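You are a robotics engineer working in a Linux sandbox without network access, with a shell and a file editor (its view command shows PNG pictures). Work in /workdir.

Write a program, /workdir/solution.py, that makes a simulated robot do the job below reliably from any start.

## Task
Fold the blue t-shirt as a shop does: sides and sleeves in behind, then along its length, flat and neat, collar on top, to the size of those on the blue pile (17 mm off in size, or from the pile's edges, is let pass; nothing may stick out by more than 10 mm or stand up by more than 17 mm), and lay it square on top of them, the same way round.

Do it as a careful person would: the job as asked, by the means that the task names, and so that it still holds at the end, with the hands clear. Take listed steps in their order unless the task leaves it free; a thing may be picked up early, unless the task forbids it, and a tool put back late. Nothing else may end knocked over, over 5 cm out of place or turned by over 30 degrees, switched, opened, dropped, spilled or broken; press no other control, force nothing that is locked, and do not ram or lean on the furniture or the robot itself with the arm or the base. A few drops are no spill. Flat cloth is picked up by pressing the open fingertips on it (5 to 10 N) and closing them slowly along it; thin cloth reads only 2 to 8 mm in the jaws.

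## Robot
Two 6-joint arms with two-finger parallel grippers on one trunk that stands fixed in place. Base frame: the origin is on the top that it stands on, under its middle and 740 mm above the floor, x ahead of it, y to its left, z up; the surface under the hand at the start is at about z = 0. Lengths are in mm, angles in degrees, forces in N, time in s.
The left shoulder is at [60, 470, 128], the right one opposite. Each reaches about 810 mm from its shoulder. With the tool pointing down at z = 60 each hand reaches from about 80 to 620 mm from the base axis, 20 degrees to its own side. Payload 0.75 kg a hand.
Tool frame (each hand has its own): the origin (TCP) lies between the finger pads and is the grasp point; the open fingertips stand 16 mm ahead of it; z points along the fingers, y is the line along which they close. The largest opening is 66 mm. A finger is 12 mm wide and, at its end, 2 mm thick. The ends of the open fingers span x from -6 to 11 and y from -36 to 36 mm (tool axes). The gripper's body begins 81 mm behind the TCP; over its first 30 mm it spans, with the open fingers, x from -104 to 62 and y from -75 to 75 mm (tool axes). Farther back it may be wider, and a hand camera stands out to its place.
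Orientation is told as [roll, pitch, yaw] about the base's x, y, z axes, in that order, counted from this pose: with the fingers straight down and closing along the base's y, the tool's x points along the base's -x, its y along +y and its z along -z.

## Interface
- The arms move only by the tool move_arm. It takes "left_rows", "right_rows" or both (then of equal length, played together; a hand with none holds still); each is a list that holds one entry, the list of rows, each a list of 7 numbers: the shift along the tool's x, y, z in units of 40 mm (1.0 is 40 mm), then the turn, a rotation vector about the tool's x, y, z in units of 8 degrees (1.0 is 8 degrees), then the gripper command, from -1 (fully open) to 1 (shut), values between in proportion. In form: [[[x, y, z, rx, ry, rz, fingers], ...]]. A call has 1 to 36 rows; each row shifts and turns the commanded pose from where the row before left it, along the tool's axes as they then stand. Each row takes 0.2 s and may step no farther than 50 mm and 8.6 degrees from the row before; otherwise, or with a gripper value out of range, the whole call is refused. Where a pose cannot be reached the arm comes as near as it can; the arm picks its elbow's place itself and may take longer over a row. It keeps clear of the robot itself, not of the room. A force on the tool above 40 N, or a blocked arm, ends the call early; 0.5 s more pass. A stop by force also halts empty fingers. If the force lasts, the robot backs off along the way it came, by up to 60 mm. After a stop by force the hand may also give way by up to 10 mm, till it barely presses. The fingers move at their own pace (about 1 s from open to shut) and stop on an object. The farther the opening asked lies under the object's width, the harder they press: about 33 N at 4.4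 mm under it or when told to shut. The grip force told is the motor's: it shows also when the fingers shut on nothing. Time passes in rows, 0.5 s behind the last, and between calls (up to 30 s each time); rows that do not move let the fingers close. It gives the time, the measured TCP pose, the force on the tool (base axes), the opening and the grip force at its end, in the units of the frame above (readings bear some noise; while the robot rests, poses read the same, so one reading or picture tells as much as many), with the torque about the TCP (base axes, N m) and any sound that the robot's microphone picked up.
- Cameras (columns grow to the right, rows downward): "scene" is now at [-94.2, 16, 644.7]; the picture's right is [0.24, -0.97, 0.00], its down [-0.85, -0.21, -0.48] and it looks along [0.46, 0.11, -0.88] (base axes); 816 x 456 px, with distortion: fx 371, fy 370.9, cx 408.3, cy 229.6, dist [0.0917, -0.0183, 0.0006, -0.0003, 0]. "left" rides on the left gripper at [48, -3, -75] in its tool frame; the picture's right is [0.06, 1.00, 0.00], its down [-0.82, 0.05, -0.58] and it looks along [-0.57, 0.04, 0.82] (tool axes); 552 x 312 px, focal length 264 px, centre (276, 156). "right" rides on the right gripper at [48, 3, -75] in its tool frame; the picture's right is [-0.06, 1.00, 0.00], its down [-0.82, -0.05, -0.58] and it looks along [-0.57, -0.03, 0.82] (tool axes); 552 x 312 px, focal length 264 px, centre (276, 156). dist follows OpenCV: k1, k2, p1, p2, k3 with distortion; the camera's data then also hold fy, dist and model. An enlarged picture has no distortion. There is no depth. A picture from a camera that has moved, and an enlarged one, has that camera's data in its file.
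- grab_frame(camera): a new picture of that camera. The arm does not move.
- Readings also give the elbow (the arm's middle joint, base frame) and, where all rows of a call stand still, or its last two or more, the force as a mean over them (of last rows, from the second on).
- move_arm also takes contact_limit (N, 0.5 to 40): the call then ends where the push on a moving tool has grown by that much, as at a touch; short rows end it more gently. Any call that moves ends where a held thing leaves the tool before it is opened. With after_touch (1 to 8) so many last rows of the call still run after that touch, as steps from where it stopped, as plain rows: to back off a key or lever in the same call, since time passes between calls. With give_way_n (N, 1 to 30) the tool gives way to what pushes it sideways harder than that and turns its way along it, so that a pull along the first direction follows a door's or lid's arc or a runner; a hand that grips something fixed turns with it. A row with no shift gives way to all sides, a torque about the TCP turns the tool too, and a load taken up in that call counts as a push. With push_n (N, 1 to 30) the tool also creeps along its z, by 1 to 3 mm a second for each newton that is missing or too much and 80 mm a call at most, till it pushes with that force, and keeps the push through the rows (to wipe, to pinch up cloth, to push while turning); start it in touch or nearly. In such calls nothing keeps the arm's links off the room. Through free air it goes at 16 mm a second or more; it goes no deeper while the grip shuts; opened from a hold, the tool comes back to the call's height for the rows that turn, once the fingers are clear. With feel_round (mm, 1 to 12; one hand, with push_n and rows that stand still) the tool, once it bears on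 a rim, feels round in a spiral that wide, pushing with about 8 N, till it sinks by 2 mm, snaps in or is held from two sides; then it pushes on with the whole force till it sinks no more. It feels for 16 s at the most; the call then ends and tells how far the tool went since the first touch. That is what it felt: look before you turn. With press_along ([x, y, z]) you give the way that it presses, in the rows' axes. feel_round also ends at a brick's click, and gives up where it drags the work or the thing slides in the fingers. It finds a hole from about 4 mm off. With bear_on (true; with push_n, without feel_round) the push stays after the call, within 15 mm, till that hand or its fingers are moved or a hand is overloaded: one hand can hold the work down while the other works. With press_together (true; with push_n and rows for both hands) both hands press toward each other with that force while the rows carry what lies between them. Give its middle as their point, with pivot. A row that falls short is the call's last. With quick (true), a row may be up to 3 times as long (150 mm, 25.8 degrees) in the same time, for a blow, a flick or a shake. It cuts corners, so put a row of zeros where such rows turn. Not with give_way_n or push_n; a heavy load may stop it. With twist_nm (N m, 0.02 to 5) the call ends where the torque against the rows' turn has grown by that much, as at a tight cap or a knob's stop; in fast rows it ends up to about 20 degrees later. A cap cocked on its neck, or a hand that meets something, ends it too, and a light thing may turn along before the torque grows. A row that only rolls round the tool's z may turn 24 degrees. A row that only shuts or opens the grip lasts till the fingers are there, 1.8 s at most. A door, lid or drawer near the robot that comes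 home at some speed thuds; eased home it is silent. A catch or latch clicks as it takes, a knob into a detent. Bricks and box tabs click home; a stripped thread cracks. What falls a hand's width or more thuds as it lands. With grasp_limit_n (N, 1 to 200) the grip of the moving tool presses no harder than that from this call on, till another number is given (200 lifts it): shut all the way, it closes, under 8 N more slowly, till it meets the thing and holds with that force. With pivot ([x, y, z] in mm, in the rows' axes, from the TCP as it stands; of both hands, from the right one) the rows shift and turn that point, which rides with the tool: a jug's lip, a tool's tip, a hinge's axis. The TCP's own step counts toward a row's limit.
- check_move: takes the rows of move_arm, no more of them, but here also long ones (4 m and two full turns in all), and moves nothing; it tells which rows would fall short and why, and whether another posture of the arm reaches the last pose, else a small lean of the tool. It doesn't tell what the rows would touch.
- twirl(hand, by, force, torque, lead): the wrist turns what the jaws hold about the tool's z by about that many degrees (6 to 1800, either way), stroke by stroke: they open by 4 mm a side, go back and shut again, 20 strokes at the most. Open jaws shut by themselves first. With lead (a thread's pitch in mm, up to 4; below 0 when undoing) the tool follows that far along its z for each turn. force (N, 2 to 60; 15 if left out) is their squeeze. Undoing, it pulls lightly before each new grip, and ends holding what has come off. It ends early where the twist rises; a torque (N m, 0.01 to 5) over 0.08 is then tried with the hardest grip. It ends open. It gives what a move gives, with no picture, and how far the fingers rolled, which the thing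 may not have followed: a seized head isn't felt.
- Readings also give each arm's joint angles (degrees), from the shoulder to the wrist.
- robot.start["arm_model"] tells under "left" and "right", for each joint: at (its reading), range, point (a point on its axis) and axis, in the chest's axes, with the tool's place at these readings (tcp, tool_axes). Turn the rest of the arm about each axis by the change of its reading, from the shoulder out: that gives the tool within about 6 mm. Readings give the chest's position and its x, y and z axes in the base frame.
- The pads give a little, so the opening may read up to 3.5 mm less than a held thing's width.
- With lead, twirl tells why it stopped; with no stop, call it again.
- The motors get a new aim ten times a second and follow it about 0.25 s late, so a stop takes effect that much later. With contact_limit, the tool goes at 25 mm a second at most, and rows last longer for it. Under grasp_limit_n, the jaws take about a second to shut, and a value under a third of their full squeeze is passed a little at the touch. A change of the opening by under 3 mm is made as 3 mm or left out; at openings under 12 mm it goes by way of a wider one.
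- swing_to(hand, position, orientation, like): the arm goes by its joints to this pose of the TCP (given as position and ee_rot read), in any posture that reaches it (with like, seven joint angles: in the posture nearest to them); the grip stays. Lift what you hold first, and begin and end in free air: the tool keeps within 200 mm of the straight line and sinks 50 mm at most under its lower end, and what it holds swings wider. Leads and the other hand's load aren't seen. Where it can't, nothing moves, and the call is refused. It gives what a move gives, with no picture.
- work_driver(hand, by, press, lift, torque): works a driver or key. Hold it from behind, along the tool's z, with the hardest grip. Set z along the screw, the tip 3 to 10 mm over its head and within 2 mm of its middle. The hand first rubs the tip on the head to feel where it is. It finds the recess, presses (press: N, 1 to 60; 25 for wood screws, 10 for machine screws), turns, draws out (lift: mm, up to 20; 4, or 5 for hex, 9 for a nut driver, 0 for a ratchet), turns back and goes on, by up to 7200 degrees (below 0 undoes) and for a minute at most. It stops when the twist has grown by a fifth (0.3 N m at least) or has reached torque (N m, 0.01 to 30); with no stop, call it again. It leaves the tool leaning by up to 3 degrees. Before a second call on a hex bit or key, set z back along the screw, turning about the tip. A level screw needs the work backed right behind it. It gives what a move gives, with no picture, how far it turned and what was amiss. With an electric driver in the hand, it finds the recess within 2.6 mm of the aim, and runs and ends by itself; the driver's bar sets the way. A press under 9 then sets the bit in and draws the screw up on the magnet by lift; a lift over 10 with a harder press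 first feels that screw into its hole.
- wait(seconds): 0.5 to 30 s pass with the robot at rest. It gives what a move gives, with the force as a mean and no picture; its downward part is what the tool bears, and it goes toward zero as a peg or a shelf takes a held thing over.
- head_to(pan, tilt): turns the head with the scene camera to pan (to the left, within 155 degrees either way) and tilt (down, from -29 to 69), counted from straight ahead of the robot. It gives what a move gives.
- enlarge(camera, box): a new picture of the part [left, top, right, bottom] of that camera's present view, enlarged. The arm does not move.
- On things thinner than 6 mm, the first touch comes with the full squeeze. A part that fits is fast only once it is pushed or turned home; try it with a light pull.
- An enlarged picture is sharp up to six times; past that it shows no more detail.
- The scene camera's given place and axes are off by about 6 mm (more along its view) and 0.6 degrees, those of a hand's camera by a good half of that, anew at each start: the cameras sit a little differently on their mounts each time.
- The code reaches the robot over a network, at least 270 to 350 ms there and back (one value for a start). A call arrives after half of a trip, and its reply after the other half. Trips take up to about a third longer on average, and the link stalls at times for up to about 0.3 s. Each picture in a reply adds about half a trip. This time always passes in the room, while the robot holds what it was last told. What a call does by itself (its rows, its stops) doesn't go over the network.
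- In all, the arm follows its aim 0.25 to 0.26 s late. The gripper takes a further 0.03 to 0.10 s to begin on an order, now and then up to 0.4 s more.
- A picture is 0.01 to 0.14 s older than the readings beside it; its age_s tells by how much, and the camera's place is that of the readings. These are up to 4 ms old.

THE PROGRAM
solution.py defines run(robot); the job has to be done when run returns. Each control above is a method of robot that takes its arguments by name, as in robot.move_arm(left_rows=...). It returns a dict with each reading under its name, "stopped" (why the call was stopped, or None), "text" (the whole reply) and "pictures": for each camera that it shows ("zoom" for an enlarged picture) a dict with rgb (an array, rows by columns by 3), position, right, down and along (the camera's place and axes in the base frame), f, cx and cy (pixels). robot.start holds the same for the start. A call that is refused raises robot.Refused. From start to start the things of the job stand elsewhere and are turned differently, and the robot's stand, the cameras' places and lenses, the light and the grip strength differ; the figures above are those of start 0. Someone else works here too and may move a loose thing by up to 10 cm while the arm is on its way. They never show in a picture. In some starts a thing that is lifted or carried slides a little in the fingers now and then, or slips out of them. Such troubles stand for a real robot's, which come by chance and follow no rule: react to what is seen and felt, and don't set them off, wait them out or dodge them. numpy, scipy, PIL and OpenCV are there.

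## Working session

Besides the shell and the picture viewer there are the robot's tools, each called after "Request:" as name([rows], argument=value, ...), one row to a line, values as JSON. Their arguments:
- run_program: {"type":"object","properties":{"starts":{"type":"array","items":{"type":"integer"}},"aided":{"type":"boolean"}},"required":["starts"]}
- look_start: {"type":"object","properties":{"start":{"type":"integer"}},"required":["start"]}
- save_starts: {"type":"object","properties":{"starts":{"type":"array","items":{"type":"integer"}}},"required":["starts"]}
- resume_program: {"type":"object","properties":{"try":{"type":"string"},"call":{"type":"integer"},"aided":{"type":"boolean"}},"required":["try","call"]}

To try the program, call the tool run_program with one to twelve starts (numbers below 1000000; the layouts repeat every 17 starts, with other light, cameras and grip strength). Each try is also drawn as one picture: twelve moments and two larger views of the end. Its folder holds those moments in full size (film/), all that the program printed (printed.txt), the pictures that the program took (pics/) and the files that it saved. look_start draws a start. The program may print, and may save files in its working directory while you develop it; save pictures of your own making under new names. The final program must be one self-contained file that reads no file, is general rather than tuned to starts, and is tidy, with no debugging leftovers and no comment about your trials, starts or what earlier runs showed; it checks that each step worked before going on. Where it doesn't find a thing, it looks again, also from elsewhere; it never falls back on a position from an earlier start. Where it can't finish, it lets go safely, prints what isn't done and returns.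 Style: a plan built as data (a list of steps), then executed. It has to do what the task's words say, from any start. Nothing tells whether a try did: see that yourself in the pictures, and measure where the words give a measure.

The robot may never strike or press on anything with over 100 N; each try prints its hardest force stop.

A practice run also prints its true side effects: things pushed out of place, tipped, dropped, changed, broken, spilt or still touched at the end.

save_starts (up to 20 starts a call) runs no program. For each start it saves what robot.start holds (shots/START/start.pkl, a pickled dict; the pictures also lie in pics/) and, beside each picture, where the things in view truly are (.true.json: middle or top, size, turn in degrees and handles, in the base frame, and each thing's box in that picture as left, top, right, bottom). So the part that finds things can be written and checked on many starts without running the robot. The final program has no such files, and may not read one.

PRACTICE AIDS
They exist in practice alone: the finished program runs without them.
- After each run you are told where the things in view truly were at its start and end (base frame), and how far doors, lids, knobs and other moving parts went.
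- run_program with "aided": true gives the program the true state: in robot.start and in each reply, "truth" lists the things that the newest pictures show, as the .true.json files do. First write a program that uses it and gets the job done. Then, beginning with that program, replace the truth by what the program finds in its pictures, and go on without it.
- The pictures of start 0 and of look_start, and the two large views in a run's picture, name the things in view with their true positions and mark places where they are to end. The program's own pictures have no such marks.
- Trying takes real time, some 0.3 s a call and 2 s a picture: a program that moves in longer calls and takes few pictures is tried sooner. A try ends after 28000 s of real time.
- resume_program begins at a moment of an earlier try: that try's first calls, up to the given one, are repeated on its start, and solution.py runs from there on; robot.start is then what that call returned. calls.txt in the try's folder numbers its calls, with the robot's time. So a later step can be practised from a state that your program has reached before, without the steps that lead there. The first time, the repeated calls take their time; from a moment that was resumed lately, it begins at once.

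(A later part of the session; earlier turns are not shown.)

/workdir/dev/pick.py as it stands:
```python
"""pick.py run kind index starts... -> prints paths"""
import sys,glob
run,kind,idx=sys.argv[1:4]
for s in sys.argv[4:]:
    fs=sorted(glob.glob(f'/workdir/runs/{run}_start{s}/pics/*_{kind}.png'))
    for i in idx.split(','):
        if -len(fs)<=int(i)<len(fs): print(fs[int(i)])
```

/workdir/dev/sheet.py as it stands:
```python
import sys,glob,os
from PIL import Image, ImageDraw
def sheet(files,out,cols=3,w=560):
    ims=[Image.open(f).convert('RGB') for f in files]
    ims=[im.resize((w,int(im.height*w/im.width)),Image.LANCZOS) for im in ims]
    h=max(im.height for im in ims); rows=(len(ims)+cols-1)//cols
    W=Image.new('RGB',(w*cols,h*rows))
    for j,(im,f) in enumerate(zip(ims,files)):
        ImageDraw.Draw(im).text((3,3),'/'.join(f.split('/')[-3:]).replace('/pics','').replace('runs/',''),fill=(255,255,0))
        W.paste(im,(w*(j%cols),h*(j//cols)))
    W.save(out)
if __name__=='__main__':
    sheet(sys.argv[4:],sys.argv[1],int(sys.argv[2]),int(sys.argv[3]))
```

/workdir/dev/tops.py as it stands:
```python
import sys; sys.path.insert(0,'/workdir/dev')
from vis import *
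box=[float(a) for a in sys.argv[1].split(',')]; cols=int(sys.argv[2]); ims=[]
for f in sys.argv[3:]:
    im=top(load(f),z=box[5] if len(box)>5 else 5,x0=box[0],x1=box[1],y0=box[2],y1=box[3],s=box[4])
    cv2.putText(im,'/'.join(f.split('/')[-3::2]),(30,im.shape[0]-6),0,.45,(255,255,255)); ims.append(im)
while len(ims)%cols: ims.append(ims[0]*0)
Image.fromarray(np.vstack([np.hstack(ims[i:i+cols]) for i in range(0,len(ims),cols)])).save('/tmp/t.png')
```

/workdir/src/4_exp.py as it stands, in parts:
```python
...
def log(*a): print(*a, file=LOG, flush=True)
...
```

```bash
cd /workdir; python3 dev/tops.py 140,520,-90,270,1.0,10 3 $(python3 dev/pick.py 008 zoom 5 1 5 7 6 10 12); cp /tmp/t.png /tmp/a.png; python3 dev/sheet.py /tmp/b.png 4 400 $(for s in 2 9 11 4 6 12; do python3 dev/pick.py 008 left 7,8 $s; python3 dev/pick.py 008 right 7,8 $s; done); sed -n '/^strip/,$p' runs/008_start9/log.txt | cut -c1-170 | grep -v "_elbow\|^chest\|^head\|joints allow" | head -44
```

```text
strip: o=[125.4, 84.6] yaw=-1.3 L=446 w0=188 w1=182 out=5 skew=-6 print=[281.1, 1.3]
over n=13 t=54.4 real=355
   l aim=[519.8, 122.5, 67.1] lag=[1.3, 1.1, 8.1] F=[-2.2, -0.6, 3.4] w=46.0 gf=0.1 r=[1.0, -33.6, -91.9] q=[27, 35, 0, 71, 34, 62, -77]
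   r aim=[511.1, 23.8, 67.4] lag=[-4.2, 2.2, -5.0] F=[-14.1, -11.9, 0.1] w=46.0 gf=0.0 r=[1.2, -35.8, 88.2] q=[40, 53, 0, 42, 30, 64, -57]
hover n=2 t=55.6 real=356
   l aim=[519.8, 122.5, 44.1] lag=[2.1, 0.3, 8.8] F=[1.1, -0.4, 3.9] w=46.0 gf=0.0 r=[1.0, -33.7, -92.0] q=[27, 37, 0, 73, 35, 59, -80]
   r aim=[511.1, 23.8, 44.4] lag=[-1.6, 3.6, 1.6] F=[3.7, 1.4, 3.6] w=46.0 gf=0.0 r=[0.3, -36.3, 88.6] q=[40, 53, 0, 44, 31, 61, -59]
   seen left [0.5, -12.5, 1.0, 1.1, 4.5, 4.5] err [9.7, 7.3, -2.4]
   seen right [8.6, 9.2, -0.4, -2.7, 1.0, 0.1] err [6.1, 3.1, -1.4]
hover n=2 t=57.8 real=364
   l aim=[519.8, 122.5, 30.1] lag=[-5.1, -1.1, -14.9] F=[12.1, -5.0, -3.0] w=46.0 gf=0.0 r=[2.8, -32.4, -93.1] q=[27, 37, 0, 80, 36, 52, -85]
   r aim=[511.1, 23.8, 30.4] lag=[-5.9, 0.4, -21.4] F=[17.3, 14.6, -3.6] w=46.0 gf=0.0 r=[1.1, -35.1, 88.6] q=[40, 52, 0, 54, 33, 55, -64]
   seen left [4.9, 3.5, -1.2, -0.6, 0.2, 0.7] err [10.2, -5.2, -2.4]
   seen right [5.6, -0.5, -3.1, -0.9, -0.2, 0.9] err [14.7, 12.4, -1.4]
near n=2 t=59.9 real=387
   l aim=[519.8, 122.5, 19.1] lag=[-0.6, 0.2, 5.7] F=[-5.4, 2.0, -1.6] w=46.0 gf=0.1 r=[0.9, -33.1, -91.6] q=[27, 37, 0, 78, 36, 55, -83]
   r aim=[511.1, 23.8, 19.4] lag=[0.7, -0.5, -0.7] F=[16.6, 14.1, -3.1] w=46.0 gf=0.0 r=[0.1, -35.6, 88.9] q=[40, 50, 0, 55, 33, 54, -64]
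press n=8 t=62.5 real=406
   l aim=[519.8, 122.5, 19.1] lag=[2.4, -1.7, -9.4] F=[2.0, -0.6, 3.7] w=46.0 gf=0.0 r=[1.8, -33.7, -92.2] q=[27, 38, 0, 79, 38, 52, -86]
   r aim=[511.1, 23.8, 19.4] lag=[4.2, 1.8, -5.4] F=[1.6, 0.5, 3.6] w=46.0 gf=0.1 r=[-1.6, -36.8, 89.6] q=[40, 50, 0, 56, 34, 52, -66]
, -65.8]
close n=4 t=70.6 real=496
   l aim=[519.8, 122.5, 19.1] lag=[6.0, -3.3, -15.9] F=[-2.0, 1.7, 9.3] w=3.2 gf=10.8 r=[2.0, -34.4, -91.7] q=[27, 39, 0, 78, 39, 51, -86]
   r aim=[511.1, 23.8, 19.4] lag=[6.2, 4.9, -14.2] F=[1.5, 0.4, 10.0] w=0.0 gf=19.6 r=[-2.2, -38.0, 89.8] q=[40, 51, 0, 57, 36, 50, -68]
   err {'left': [15.1, -1.8, 0.9], 'right': [20.3, 11.9, 0.2]}
raise n=3 t=73.0 real=522
   l aim=[525.9, 119.3, 61.5] lag=[-6.0, 4.3, -26.9] F=[2.0, -1.4, -5.2] w=3.0 gf=10.3 r=[-0.7, -32.8, -90.6] q=[27, 37, 0, 76, 36, 57, -81]
   r aim=[517.3, 28.7, 61.8] lag=[-5.7, -6.2, -32.5] F=[1.1, -0.2, -6.6] w=0.0 gf=20.0 r=[0.5, -35.6, 88.2] q=[40, 49, 0, 55, 32, 56, -63]
settle n=2 t=74.2 real=532
   l aim=[525.9, 119.3, 45.5] lag=[-2.9, 2.9, -11.2] F=[4.2, -1.7, 1.4] w=3.0 gf=10.4 r=[0.9, -33.4, -91.5] q=[27, 37, 0, 77, 36, 56, -82]
   r aim=[517.3, 28.7, 45.8] lag=[-1.3, -3.7, -14.7] F=[8.3, 7.0, 1.2] w=0.0 gf=19.8 r=[-1.1, -36.5, 89.1] q=[40, 49, 0, 55, 33, 54, -64]
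held {'left': [395.9, 45.3], 'right': [391.1, -50.1]}
```

View /tmp/a.png

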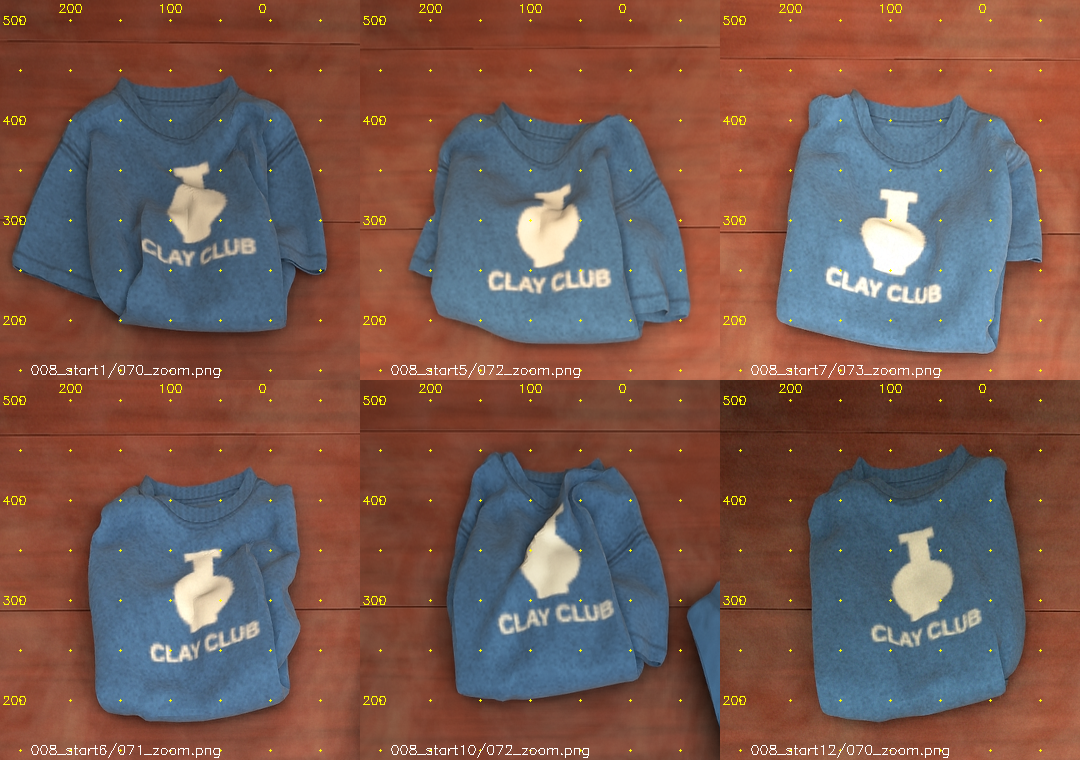

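View /tmp/b.png

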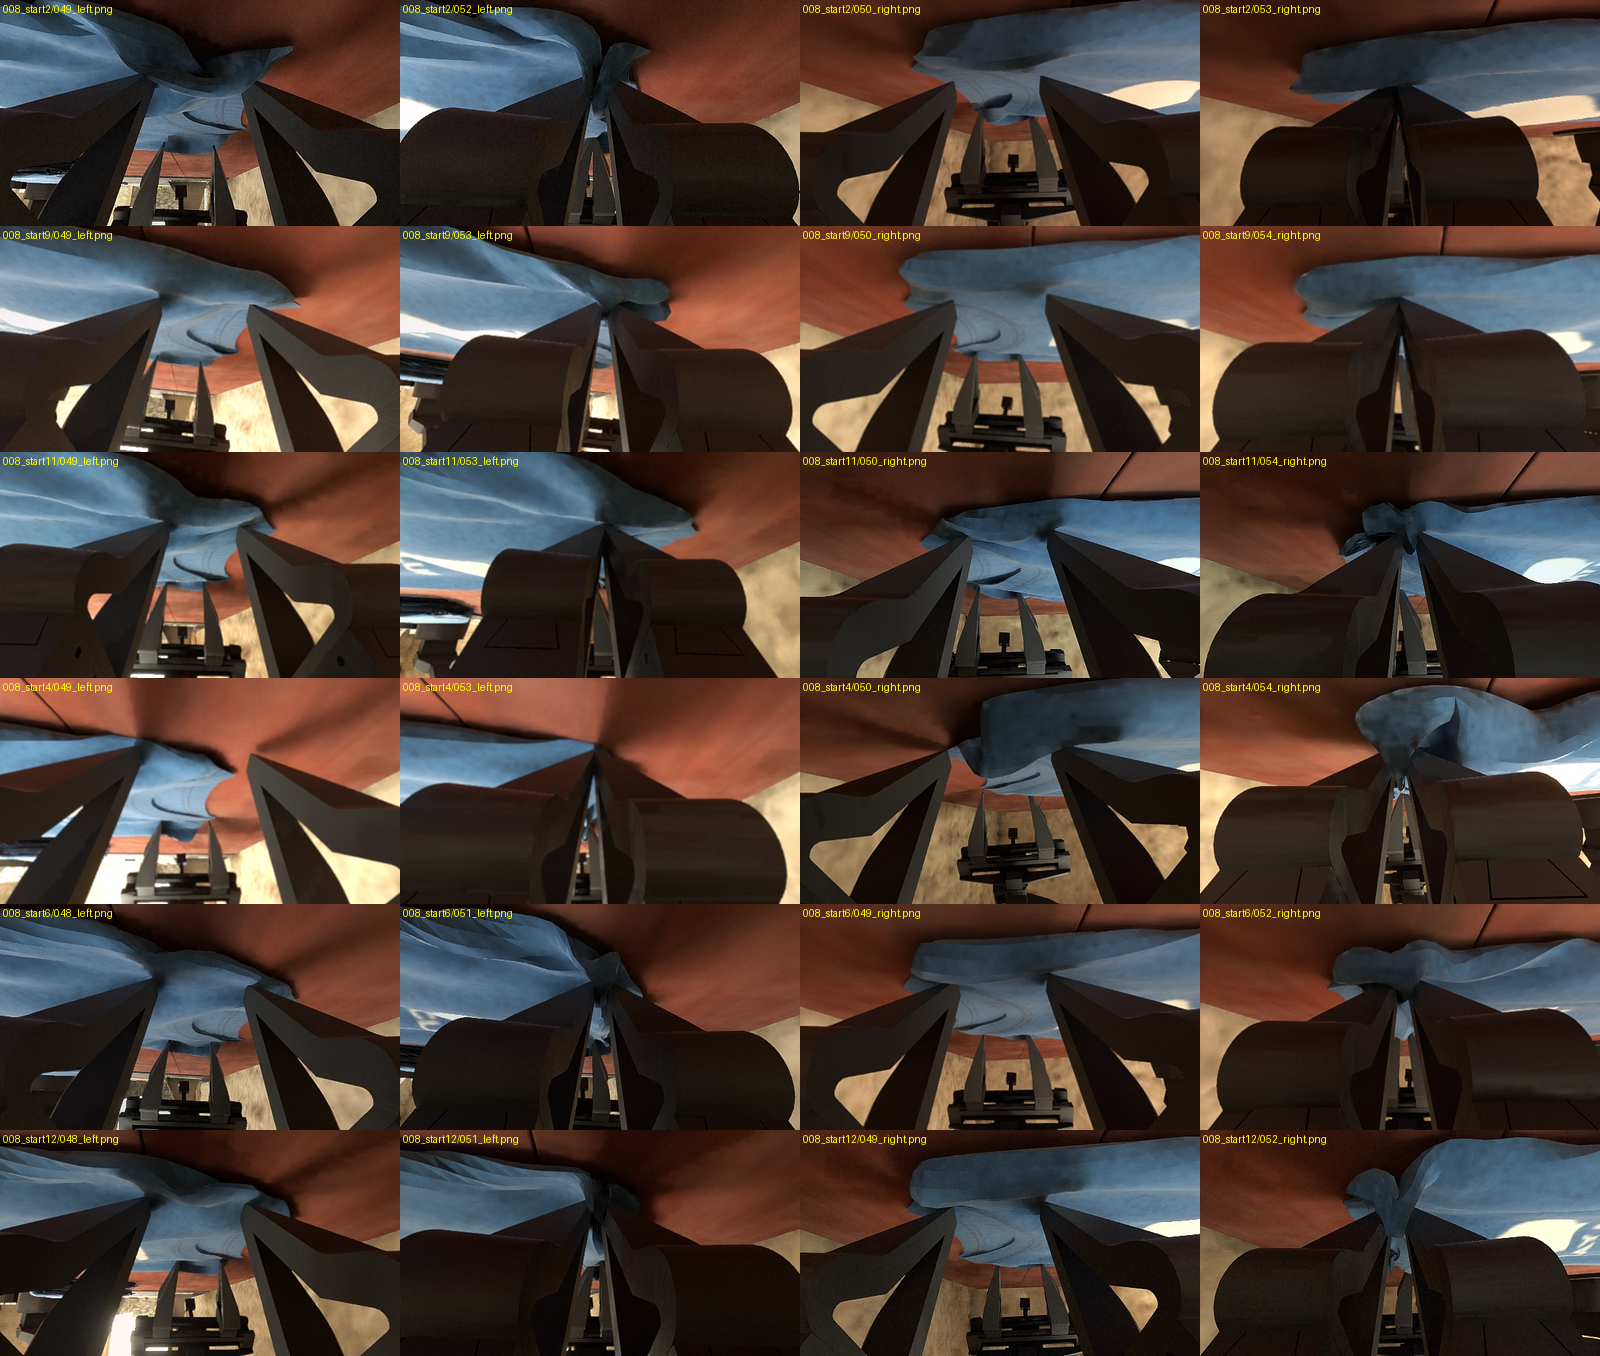

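```bash
cd /workdir && cat > dev/pinches.py <<'E'
import sys,re,glob
for d in sorted(glob.glob(f'/workdir/runs/{sys.argv[1]}_start*'),key=lambda d:int(d.split('start')[1])):
    L=open(d+'/log.txt').read().split('\n'); rec={}; out=[]; tag=None; seen={}
    for l in L:
        m=re.match(r'(\w+) n=\d+ t=([\d.]+)',l)
        if m: tag=m.group(1); t=float(m.group(2)); continue
        m=re.match(r'   seen (\w)\w+ (\[.*?\])',l)
        if m: seen[m.group(1)]=eval(m.group(2))
        m=re.match(r'   ([lr]) aim=(\[.*?\]) lag=(\[.*?\]) F=(\[.*?\]) w=([\d.]+) gf=([\d.]+) r=(\[.*?\])',l)
        if m:
            h=m.group(1); z=eval(m.group(2))[2]+eval(m.group(3))[2]; rec[tag,h]=(z,eval(m.group(4))[2],float(m.group(5)),t,eval(m.group(7)))
            if tag=='raise' and ('close',h) in rec:
                p,c=rec['press',h],rec['close',h]
                out.append(f"{h}:F{p[1]:.0f}>{c[1]:.0f} dz{c[0]-p[0]:+.0f} {c[3]-p[3]:.0f}s w{float(m.group(5)):.1f}")
    print(d.split('start')[1].rjust(2),' | '.join(out))
E
python3 dev/pinches.py 008; python3 dev/pinches.py 007; sed -n '/^over/,$p' runs/008_start8/log.txt | cut -c1-170 | grep -v "_elbow\|^chest\|^head\|joints allow\|^   r \|seen right" | head -24
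```

```text
 1 l:F11>8 dz-0 8s w2.9 | r:F9>9 dz+0 8s w5.0 | l:F7>10 dz-1 8s w3.6 | r:F6>9 dz-1 8s w2.9
 2 l:F9>9 dz+0 8s w3.3 | r:F11>10 dz-0 8s w3.0 | l:F10>9 dz-0 4s w5.3 | r:F4>9 dz-11 4s w0.0
 4 l:F10>10 dz-0 8s w3.2 | r:F11>9 dz-0 8s w2.9 | l:F10>9 dz-1 9s w0.0 | r:F10>9 dz+0 9s w3.8
 5 l:F8>9 dz-0 8s w3.7 | r:F8>10 dz-0 8s w5.3 | l:F11>13 dz-1 8s w3.2 | r:F12>14 dz+0 8s w2.1
 6 l:F10>7 dz+0 8s w3.5 | r:F9>10 dz-0 8s w3.0 | l:F12>13 dz-0 4s w5.7 | r:F5>11 dz-0 4s w4.3 | l:F13>10 dz+0 8s w6.2 | r:F12>12 dz+0 8s w6.5
 7 l:F8>10 dz+0 8s w4.5 | r:F8>9 dz-0 8s w4.8 | l:F13>13 dz-1 8s w3.8 | r:F13>11 dz-2 8s w4.5
 8 l:F12>8 dz-2 6s w0.0 | r:F12>8 dz+0 6s w3.5
 9 l:F11>9 dz+0 8s w4.8 | r:F10>9 dz-0 8s w4.2 | l:F4>9 dz-6 8s w3.0 | r:F4>10 dz-9 8s w0.0
10 l:F9>8 dz-0 8s w3.9 | r:F10>9 dz-0 8s w3.4 | l:F9>9 dz-3 8s w3.9 | r:F7>8 dz-0 8s w2.0 | l:F10>9 dz-2 13s w5.3 | r:F5>10 dz+0 13s w4.2
11 l:F9>9 dz-0 8s w3.3 | r:F10>10 dz+0 8s w3.0 | l:F12>12 dz-0 8s w0.0 | r:F12>12 dz+0 8s w3.0
12 l:F9>10 dz-0 8s w2.9 | r:F10>8 dz+0 8s w4.4 | l:F6>12 dz-2 3s w4.6 | r:F11>11 dz+0 3s w5.1 | l:F15>11 dz-1 8s w4.2 | r:F9>12 dz-0 8s w4.9
15 l:F10>10 dz-0 8s w3.2 | r:F9>9 dz-0 8s w2.9 | l:F14>12 dz+0 13s w0.0 | r:F12>13 dz-1 13s w3.6
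 1 l:F13>8 dz-5 8s w2.9 | r:F13>11 dz-4 8s w3.1 | l:F11>13 dz+9 8s w1.2 | r:F10>8 dz-4 8s w7.2 | l:F12>9 dz+3 4s w1.9 | r:F11>6 dz+9 4s w3.6
 2 l:F11>10 dz-2 8s w3.3 | r:F10>8 dz-3 8s w3.0 | l:F10>13 dz-6 4s w3.3 | r:F9>9 dz+3 4s w3.0 | l:F11>11 dz+2 4s w3.6 | r:F9>8 dz+3 4s w3.0
 4 l:F11>11 dz-1 8s w3.2 | r:F9>5 dz-1 8s w2.9 | l:F11>7 dz-7 4s w0.0 | r:F3>5 dz+3 4s w0.0 | l:F9>10 dz+4 8s w0.0 | r:F9>7 dz+3 8s w0.0
 6 l:F13>9 dz-2 8s w3.8 | r:F8>10 dz+1 8s w3.0 | l:F10>9 dz-0 8s w0.0 | r:F10>9 dz-1 8s w5.7 | l:F11>7 dz-4 4s w3.2 | r:F13>7 dz+4 4s w0.0
 7 l:F12>11 dz-2 8s w4.8 | r:F19>17 dz-16 8s w6.1 | l:F9>9 dz-8 13s w2.2 | r:F8>8 dz+2 13s w0.0 | l:F4>2 dz-156 4s w0.0 | r:F12>1 dz-215 4s w0.0
 8 l:F10>9 dz-2 8s w0.0 | r:F12>11 dz-5 8s w3.3 | l:F10>8 dz+1 8s w0.0 | r:F9>7 dz+0 8s w2.2 | l:F12>11 dz+2 4s w0.0 | r:F9>9 dz+3 4s w4.3
 9 l:F9>5 dz-3 8s w3.5 | r:F12>11 dz-4 8s w3.2 | l:F8>10 dz+3 8s w2.5 | r:F8>10 dz-0 8s w0.0 | l:F13>8 dz-10 8s w5.2 | r:F9>8 dz-1 8s w3.0
10 l:F12>10 dz-3 8s w3.1 | r:F11>11 dz-4 8s w3.1 | l:F10>9 dz-8 4s w2.2 | r:F11>11 dz+1 4s w2.2 | l:F9>5 dz-6 13s w3.6 | r:F9>8 dz-0 13s w2.8
over n=11 t=13.3 real=16
   l aim=[477.6, 41.0, 58.4] lag=[1.9, 2.9, 1.5] F=[1.9, -2.1, 3.9] w=36.0 gf=0.1 r=[0.3, -12.4, 0.3] q=[49, 50, 0, 41, -10, 81, 50]
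hover n=2 t=14.6 real=18
   l aim=[477.6, 41.0, 35.4] lag=[2.9, 2.0, 1.4] F=[2.6, -1.3, 3.5] w=36.0 gf=0.1 r=[0.3, -12.5, 0.3] q=[49, 51, 0, 44, -10, 78, 51]
   seen left [-5.1, -1.5, -3.1, -3.4, 1.3, 2.5] err [0.0, 0.0, 0.0]
hover n=2 t=17.0 real=21
   l aim=[477.6, 41.0, 21.4] lag=[-0.5, 2.4, -4.7] F=[-11.5, 13.5, -1.4] w=36.0 gf=0.1 r=[3.4, -11.3, -0.1] q=[49, 55, 0, 39, -11, 81, 50]
   seen left [-3.1, 0.1, -1.9, -2.6, 1.1, 3.5] err [-5.1, -1.5, 0.0]
near n=2 t=19.3 real=26
   l aim=[477.6, 41.0, 10.4] lag=[0.5, -2.6, 4.5] F=[2.1, -4.0, 3.5] w=36.0 gf=0.0 r=[1.9, -12.5, 0.1] q=[49, 55, 0, 40, -11, 79, 51]
press n=8 t=21.7 real=47
   l aim=[477.6, 41.0, 10.4] lag=[0.5, -3.5, -8.8] F=[6.6, -8.0, 11.5] w=36.3 gf=0.9 r=[1.2, -12.9, 0.3] q=[49, 55, 0, 43, -11, 75, 52]
8]
close n=4 t=28.1 real=122
   l aim=[477.6, 41.0, 10.4] lag=[1.4, -2.7, -10.5] F=[-1.9, 3.5, 7.6] w=0.0 gf=17.0 r=[1.1, -13.2, 0.3] q=[49, 55, 0, 44, -11, 74, 52]
   err {'left': [-8.2, -1.3, 2.4], 'right': [-3.7, 5.3, -1.9]}
raise n=3 t=30.7 real=147
   l aim=[478.9, 38.3, 57.3] lag=[-4.8, 1.0, -27.1] F=[13.0, -14.6, -1.6] w=0.0 gf=17.0 r=[1.9, -12.9, -0.1] q=[49, 53, 0, 41, -11, 79, 51]
settle n=2 t=31.9 real=158
   l aim=[478.9, 38.3, 41.3] lag=[-4.6, 0.1, -18.1] F=[11.0, -12.5, 1.3] w=0.0 gf=18.0 r=[1.3, -13.3, -0.2] q=[49, 53, 0, 43, -11, 76, 51]
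held {'left': [407.0, -98.5], 'right': [18.8, -88.5]}
```

```bash
cd /workdir && python3 dev/sheet.py /tmp/a.png 4 400 $(for s in 1 5 13; do python3 dev/pick.py 005 scene 6,7 $s; python3 dev/pick.py 005 zoom 1 $s;  python3 dev/pick.py 005 left 5 $s; done) $(python3 dev/pick.py 008 scene 2,3,4 12) $(python3 dev/pick.py 008 zoom 4 12); grep -h -A2 "\] raise" runs/005_start{1,5,11,13}/printed.txt | grep -o " w=[0-9.]*" | tr -d '\n'; which gcc g++ cc clang; python3 -c "import numba" ; python3 -c "import mujoco"
```

```text
 w=3.4 w=3.1 w=3.6 w=5.8 w=3.5 w=3.9 w=4.6 w=2.1 w=3.3 w=4.0 w=0.0 w=0.0 w=3.0 w=2.7 w=0.0 w=4.2which: no gcc in (/usr/local/sbin:/usr/local/bin:/usr/sbin:/usr/bin:/sbin:/bin)
which: no g++ in (/usr/local/sbin:/usr/local/bin:/usr/sbin:/usr/bin:/sbin:/bin)
which: no cc in (/usr/local/sbin:/usr/local/bin:/usr/sbin:/usr/bin:/sbin:/bin)
which: no clang in (/usr/local/sbin:/usr/local/bin:/usr/sbin:/usr/bin:/sbin:/bin)
Traceback (most recent call last):
  File "<string>", line 1, in <module>
    import numba
ModuleNotFoundError: No module named 'numba'
```

View /tmp/a.png

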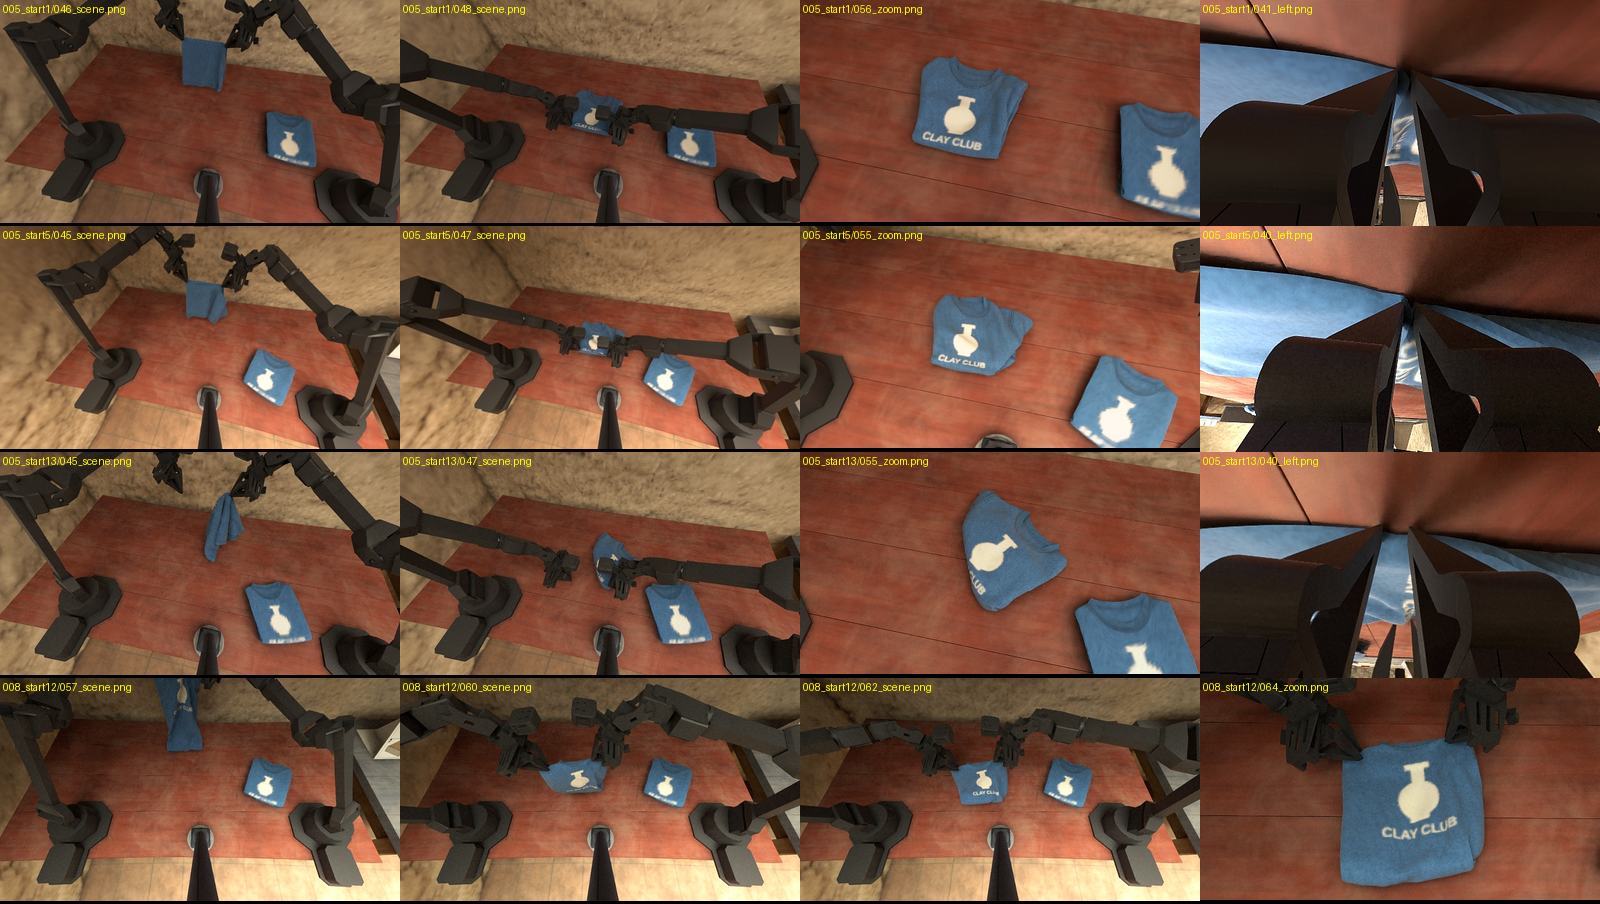

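```bash
cd /workdir; ls; ls src dev; wc -l src/*; cat build.sh; cat src/1_geometry.py
```

```text
build.sh
dev
pics
runs
shots
solution.py
src
start0
dev:
dry.py
exp3.py
lib0.py
lib1.py
lib2.py
pick.py
pinches.py
see.py
sheet.py
tops.py
tv.py
tv2.py
vis.py

src:
1_geometry.py
2_vision.py
3_arms.py
4_exp.py
   86 src/1_geometry.py
  201 src/2_vision.py
  135 src/3_arms.py
  164 src/4_exp.py
  586 total
cat src/1_geometry.py src/2_vision.py src/3_arms.py src/4_${1:-exp}.py > solution.py
from collections import namedtuple

import cv2
import numpy as np
from scipy.spatial import cKDTree

UP = np.array([0.0, 0.0, 1.0])
LEVEL = np.array([1.0, 1.0, 0.0])


# ---------------------------------------------------------------- geometry

def rotation(degrees):
    return cv2.Rodrigues(np.radians(np.asarray(degrees, float)))[0]


def turn_between(a, b):
    """The rotation vector, in a's own axes, that takes axes a to axes b."""
    return np.degrees(cv2.Rodrigues(a.T @ b)[0].ravel())


def heading(angle):
    return np.array([np.cos(np.radians(angle)), np.sin(np.radians(angle)), 0.0])


def bearing(vector):
    return float(np.degrees(np.arctan2(vector[1], vector[0])))


def wrap(angle):
    return (angle + 180) % 360 - 180


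class Frame:
    """A place on the table: s runs toward the collar, t to its left."""

    def __init__(self, origin, yaw):
        self.origin = np.array([origin[0], origin[1], 0.0])
        self.yaw = float(wrap(yaw))
        self.along, self.across = heading(yaw), heading(yaw + 90)

    def at(self, s, t, z=0.0):
        return self.origin + s * self.along + t * self.across + z * UP

    def local(self, points):
        return (np.asarray(points)[..., :2] - self.origin[:2]) @ np.array([self.along[:2], self.across[:2]]).T

    def moved(self, s=0.0, t=0.0, turn=0.0):
        return Frame(self.at(s, t), self.yaw + turn)


BASE = Frame((0, 0), 0)


class Outline:
    """A closed polygon that tells how far points lie off it."""

    def __init__(self, corners):
        points, normals = [], []
        for a, b in zip(corners, np.roll(corners, -1, axis=0)):
            length = max(np.linalg.norm(b - a), 1e-6)
            count = int(length / 2) + 1
            points.append(a + (np.arange(count)[:, None] + 0.5) / count * (b - a))
            normals.append(np.tile([a[1] - b[1], b[0] - a[0]], (count, 1)) / length)
        self.points, self.normals = np.vstack(points), np.vstack(normals)
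        self.tree = cKDTree(self.points)

    def distance(self, points):
        return self.tree.query(points)[0]

    def fit(self, place, spread, noise=1.0, rounds=12):
        """The numbers x, each about spread in size, for which the points place(x) lie on the outline."""
        spread = np.asarray(spread, float)
        x = np.zeros(len(spread))
        for tolerance in np.geomspace(20, 2, rounds):
            points = place(x * spread)
            distance, nearest = self.tree.query(points)
            normal = self.normals[nearest]
            weight = 1 / noise / np.hypot(1, distance / noise / tolerance) ** 2
            miss = ((points - self.points[nearest]) * normal).sum(1) * weight
            slope = np.array([((place((x + 0.01 * e) * spread) - points) * normal).sum(1) * weight / 0.01
                              for e in np.eye(len(x))])
            share = min(1.0, 40 / len(points))
            x -= np.linalg.solve(share * slope @ slope.T + np.eye(len(x)), share * slope @ miss + x)
        return x * spread
```

```bash
cd /workdir; cat src/2_vision.py
```

```text
# ---------------------------------------------------------------- vision

HALF_SHIRT = [(0, 167), (262, 167), (248, 204), (338, 258), (397, 165), (417, 120), (436, 68), (450, 54), (438, 30)]
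SHIRT = np.array(HALF_SHIRT + [(434, 0)] + [(s, -t) for s, t in HALF_SHIRT[::-1]], float)


class Picture:
    """A picture with its camera; fix shifts and turns the camera, in its own axes."""

    def __init__(self, data, fix=np.zeros(6)):
        self.data, self.rgb = data, np.ascontiguousarray(data['rgb'])
        axes = np.array([data['right'], data['down'], data['along']], float).T
        self.position = np.asarray(data['position'], float) + axes @ fix[:3]
        self.axes = axes @ rotation(fix[3:])
        self.focal = np.array([data['f'], data.get('fy') or data['f']], float)
        self.centre = np.array([data['cx'], data['cy']], float)

    def project(self, points):
        ray = (points - self.position) @ self.axes
        flat = ray[..., :2] / np.maximum(ray[..., 2:], 1e-3)
        if self.data.get('dist') is not None:
            k1, k2 = self.data['dist'][:2]
            r2 = np.minimum((flat ** 2).sum(-1, keepdims=True), 4.0)
            flat = flat * (1 + r2 * (k1 + r2 * k2))
        return self.centre + self.focal * flat

    def rays(self, pixels):
        """For a picture without distortion."""
        return np.c_[(pixels - self.centre) / self.focal, np.ones(len(pixels))] @ self.axes.T


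def meet_plane(position, rays, z):
    return position[:2] + rays[:, :2] * (z - position[2]) / np.minimum(rays[:, 2:], -1e-3)


def grown(mask, pixels):
    size = 2 * max(1, int(round(pixels))) + 1
    return cv2.dilate(mask.astype(np.uint8), np.ones((size, size), np.uint8)) > 0


def colours(rgb, blur=0.8):
    """Masks of blue cloth, of the cream print on it and of the wooden top."""
    red, green, blue = cv2.GaussianBlur(rgb.astype(np.float32), (0, 0), blur).transpose(2, 0, 1)
    tint = (blue - red) / (blue + red + 20)
    deep = ~grown(tint < 0.1, 1)
    cloth = (tint > -0.08) & grown(deep, 3)
    wood = (tint < -0.2) & (green < 0.75 * red)
    level = np.median(green[deep]) if deep.any() else 255
    return cloth, (red > 1.25 * level) & (green > 0.85 * red), wood


class TopView:
    """A picture redrawn as seen from straight above a level plane; rows run along s, columns along t."""

    def __init__(self, picture, frame, span_s, span_t, z, cell):
        self.frame, self.cell = frame, cell
        self.s, self.t = np.arange(*span_s, cell), np.arange(*span_t, cell)
        pixels = picture.project(frame.at(self.s[:, None, None], self.t[None, :, None], z))
        self.rgb = cv2.remap(picture.rgb, pixels.astype(np.float32), None, cv2.INTER_LINEAR)
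        self.cloth, self.print, self.wood = colours(self.rgb)

    def points(self, rows, cols):
        return self.frame.at(self.s[0] + self.cell * rows[:, None], self.t[0] + self.cell * cols[:, None])[:, :2]

    def patches(self, least=12000):
        """The pieces of blue cloth, largest first."""
        mask = self.cloth | (self.print & grown(self.cloth, 12 / self.cell))
        mask = ~grown(~grown(mask, 1), 1)
        contours = cv2.findContours(mask.astype(np.uint8), cv2.RETR_EXTERNAL, cv2.CHAIN_APPROX_NONE)[0]
        found = [Patch(self, c) for c in contours if cv2.contourArea(c) * self.cell ** 2 > least]
        return sorted(found, key=lambda patch: -patch.area)


class Patch:
    """A piece of blue cloth: its points, those of its print, and its edge (free where wood lies beside it)."""

    def __init__(self, view, contour):
        mask = cv2.drawContours(np.zeros(view.cloth.shape, np.uint8), [contour], -1, 1, -1) > 0
        cols, rows = contour[:, 0].T
        self.area = mask.sum() * view.cell ** 2
        self.body = view.points(*np.nonzero(mask))
        self.print = view.points(*np.nonzero(mask & view.print))
        self.centre = self.body.mean(0)
        self.edge = view.points(rows, cols)
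        self.free = grown(view.wood, 6 / view.cell)[rows, cols]
        cols, rows = cv2.approxPolyDP(contour, 1.0, True)[:, 0].T
        self.corners = view.points(rows, cols)


def fit_shape(points, shape, frame, rounds=12):
    """Moves frame till the points lie on shape; gives it and the mean miss."""
    middle = shape.points.mean(0)

    def moved(x):
        return frame.moved(*(middle + x[:2]), x[2]).moved(*-middle)

    found = moved(shape.fit(lambda x: moved(x).local(points), (60, 60, 20), rounds=rounds))
    return found, float(np.minimum(shape.distance(found.local(points)), 30).mean())


def fit_open_shirt(patch):
    shape, points = Outline(SHIRT), patch.edge[patch.free]
    tries = [fit_shape(points[::10], shape, Frame(patch.centre, yaw).moved(-227), 8) for yaw in range(0, 360, 30)]
    return fit_shape(points[::3], shape, min(tries, key=lambda fit: fit[1])[0])


def scene_fix(picture, patch, frame, z):
    """The shift and turn of the scene camera that give the open shirt its true shape."""
    edge = patch.edge[patch.free][::3]
    rays = (np.c_[edge, np.full(len(edge), z)] - picture.position) @ picture.axes

    def place(fix):
        fixed = Picture(picture.data, fix)
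        return frame.local(meet_plane(fixed.position, rays @ fixed.axes.T, z))

    return Outline(SHIRT).fit(place, (5, 5, 9, 0.6, 0.6, 0.6), noise=0.7)


def hand_error(picture, tip, outline, z, height_spread):
    """How far a hand lies and is turned off its reading, from the cloth's edge in its camera; None if unseen."""
    cloth, _, wood = colours(picture.rgb, 1.0)
    rows, cols = np.nonzero(cloth & grown(~cloth, 1) & grown(wood, 3))
    rays = picture.rays(np.c_[cols, rows])
    rays /= np.linalg.norm(rays, axis=1, keepdims=True)
    span = (z - picture.position[2]) / np.minimum(rays[:, 2], -1e-3)
    first = meet_plane(picture.position, rays, z)
    usable = np.flatnonzero((rays[:, 2] < -0.3) & (outline.distance(first) < 25 + 0.2 * np.linalg.norm(first - tip[:2], axis=1)))
    if len(usable) < 60:
        return None
    usable = usable[::len(usable) // 300 + 1]
    rays, noise = rays[usable], 0.6 + 0.006 * span[usable] / -rays[usable, 2]

    def place(x):
        turn = rotation(x[3:])
        return meet_plane(tip + x[:3] + turn @ (picture.position - tip), rays @ turn.T, z)

    error = outline.fit(place, (10, 10, height_spread, 3, 3, 3), noise, rounds=16)
    return error if np.median(outline.distance(place(error)) / noise) < 2 else None


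class Panel:
    """A shirt with its sides folded in. Its frame lies at the middle of the end without the collar."""

    def __init__(self, patch, yaw):
        self.patch = patch
        frame = Frame(patch.centre, yaw)
        for _ in range(3):
            s, left, right = self.sides(frame)
            slope, offset = line_through(s, (left + right) / 2)
            frame = frame.moved(0, offset, np.degrees(np.arctan(slope)))
        edge = frame.local(patch.edge)
        near = edge[(edge[:, 0] < 0) & (abs(edge[:, 1]) < 0.35 * np.median(left - right))]
        self.skew, start = line_through(near[:, 1], near[:, 0])
        self.frame = frame.moved(start)
        self.edge = self.frame.local(patch.edge)
        self.length = self.edge[:, 0].max()
        s, left, right = self.sides(self.frame)
        self.taper, self.base_width = line_through(s, left - right)
        self.width = self.width_at(self.length / 2)
        self.sticks_out = float((abs(self.edge[:, 1]) - self.width_at(self.edge[:, 0]) / 2).max())

    def sides(self, frame):
        edge = frame.local(self.patch.edge)
        stations = np.arange(edge[:, 0].min() + 25, edge[:, 0].max() - 40, 6.0)
        cuts = [edge[abs(edge[:, 0] - s) < 3, 1] for s in stations]
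        return stations, np.array([cut.max() for cut in cuts]), np.array([cut.min() for cut in cuts])

    def width_at(self, s):
        return self.base_width + self.taper * s

    def corner(self, side, back, inset):
        """The point that lies inset from a side (+1 is left) and back from the collar end."""
        beside = self.edge[abs(self.edge[:, 0] - (self.length - 25 - back)) < 20, 1]
        t = side * (np.median(side * beside[side * beside > 30]) - inset)
        return self.edge[abs(self.edge[:, 1] - t) < 2, 0].max() - back, t


def line_through(x, y):
    """Slope and offset of a line that ignores stray points."""
    weight = np.ones(len(x))
    for _ in range(6):
        slope, offset = np.polyfit(x, y, 1, w=weight)
        weight = 1 / np.hypot(1, (y - slope * x - offset) / 2)
    return float(slope), float(offset)


def collar_bearing(patch):
    """The way from the lettering to the top of the picture printed on a shirt."""
    spread = patch.print - patch.print.mean(0)
    yaws = np.arange(0, 180, 2)
    cells = set(map(tuple, np.round(spread / 4).astype(int)))
    mirrored = []
    for yaw in yaws:
        across = heading(yaw + 90)[:2]
        image = spread[::7] - 2 * np.outer(spread[::7] @ across, across)
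        mirrored.append(sum(cell in cells for cell in map(tuple, np.round(image / 4).astype(int))))
    yaw = yaws[np.argmax(mirrored)]
    s, t = Frame((0, 0), yaw).local(spread).T
    return float(yaw if s[abs(t) > 0.65 * abs(t).max()].mean() < 0 else yaw - 180)
```

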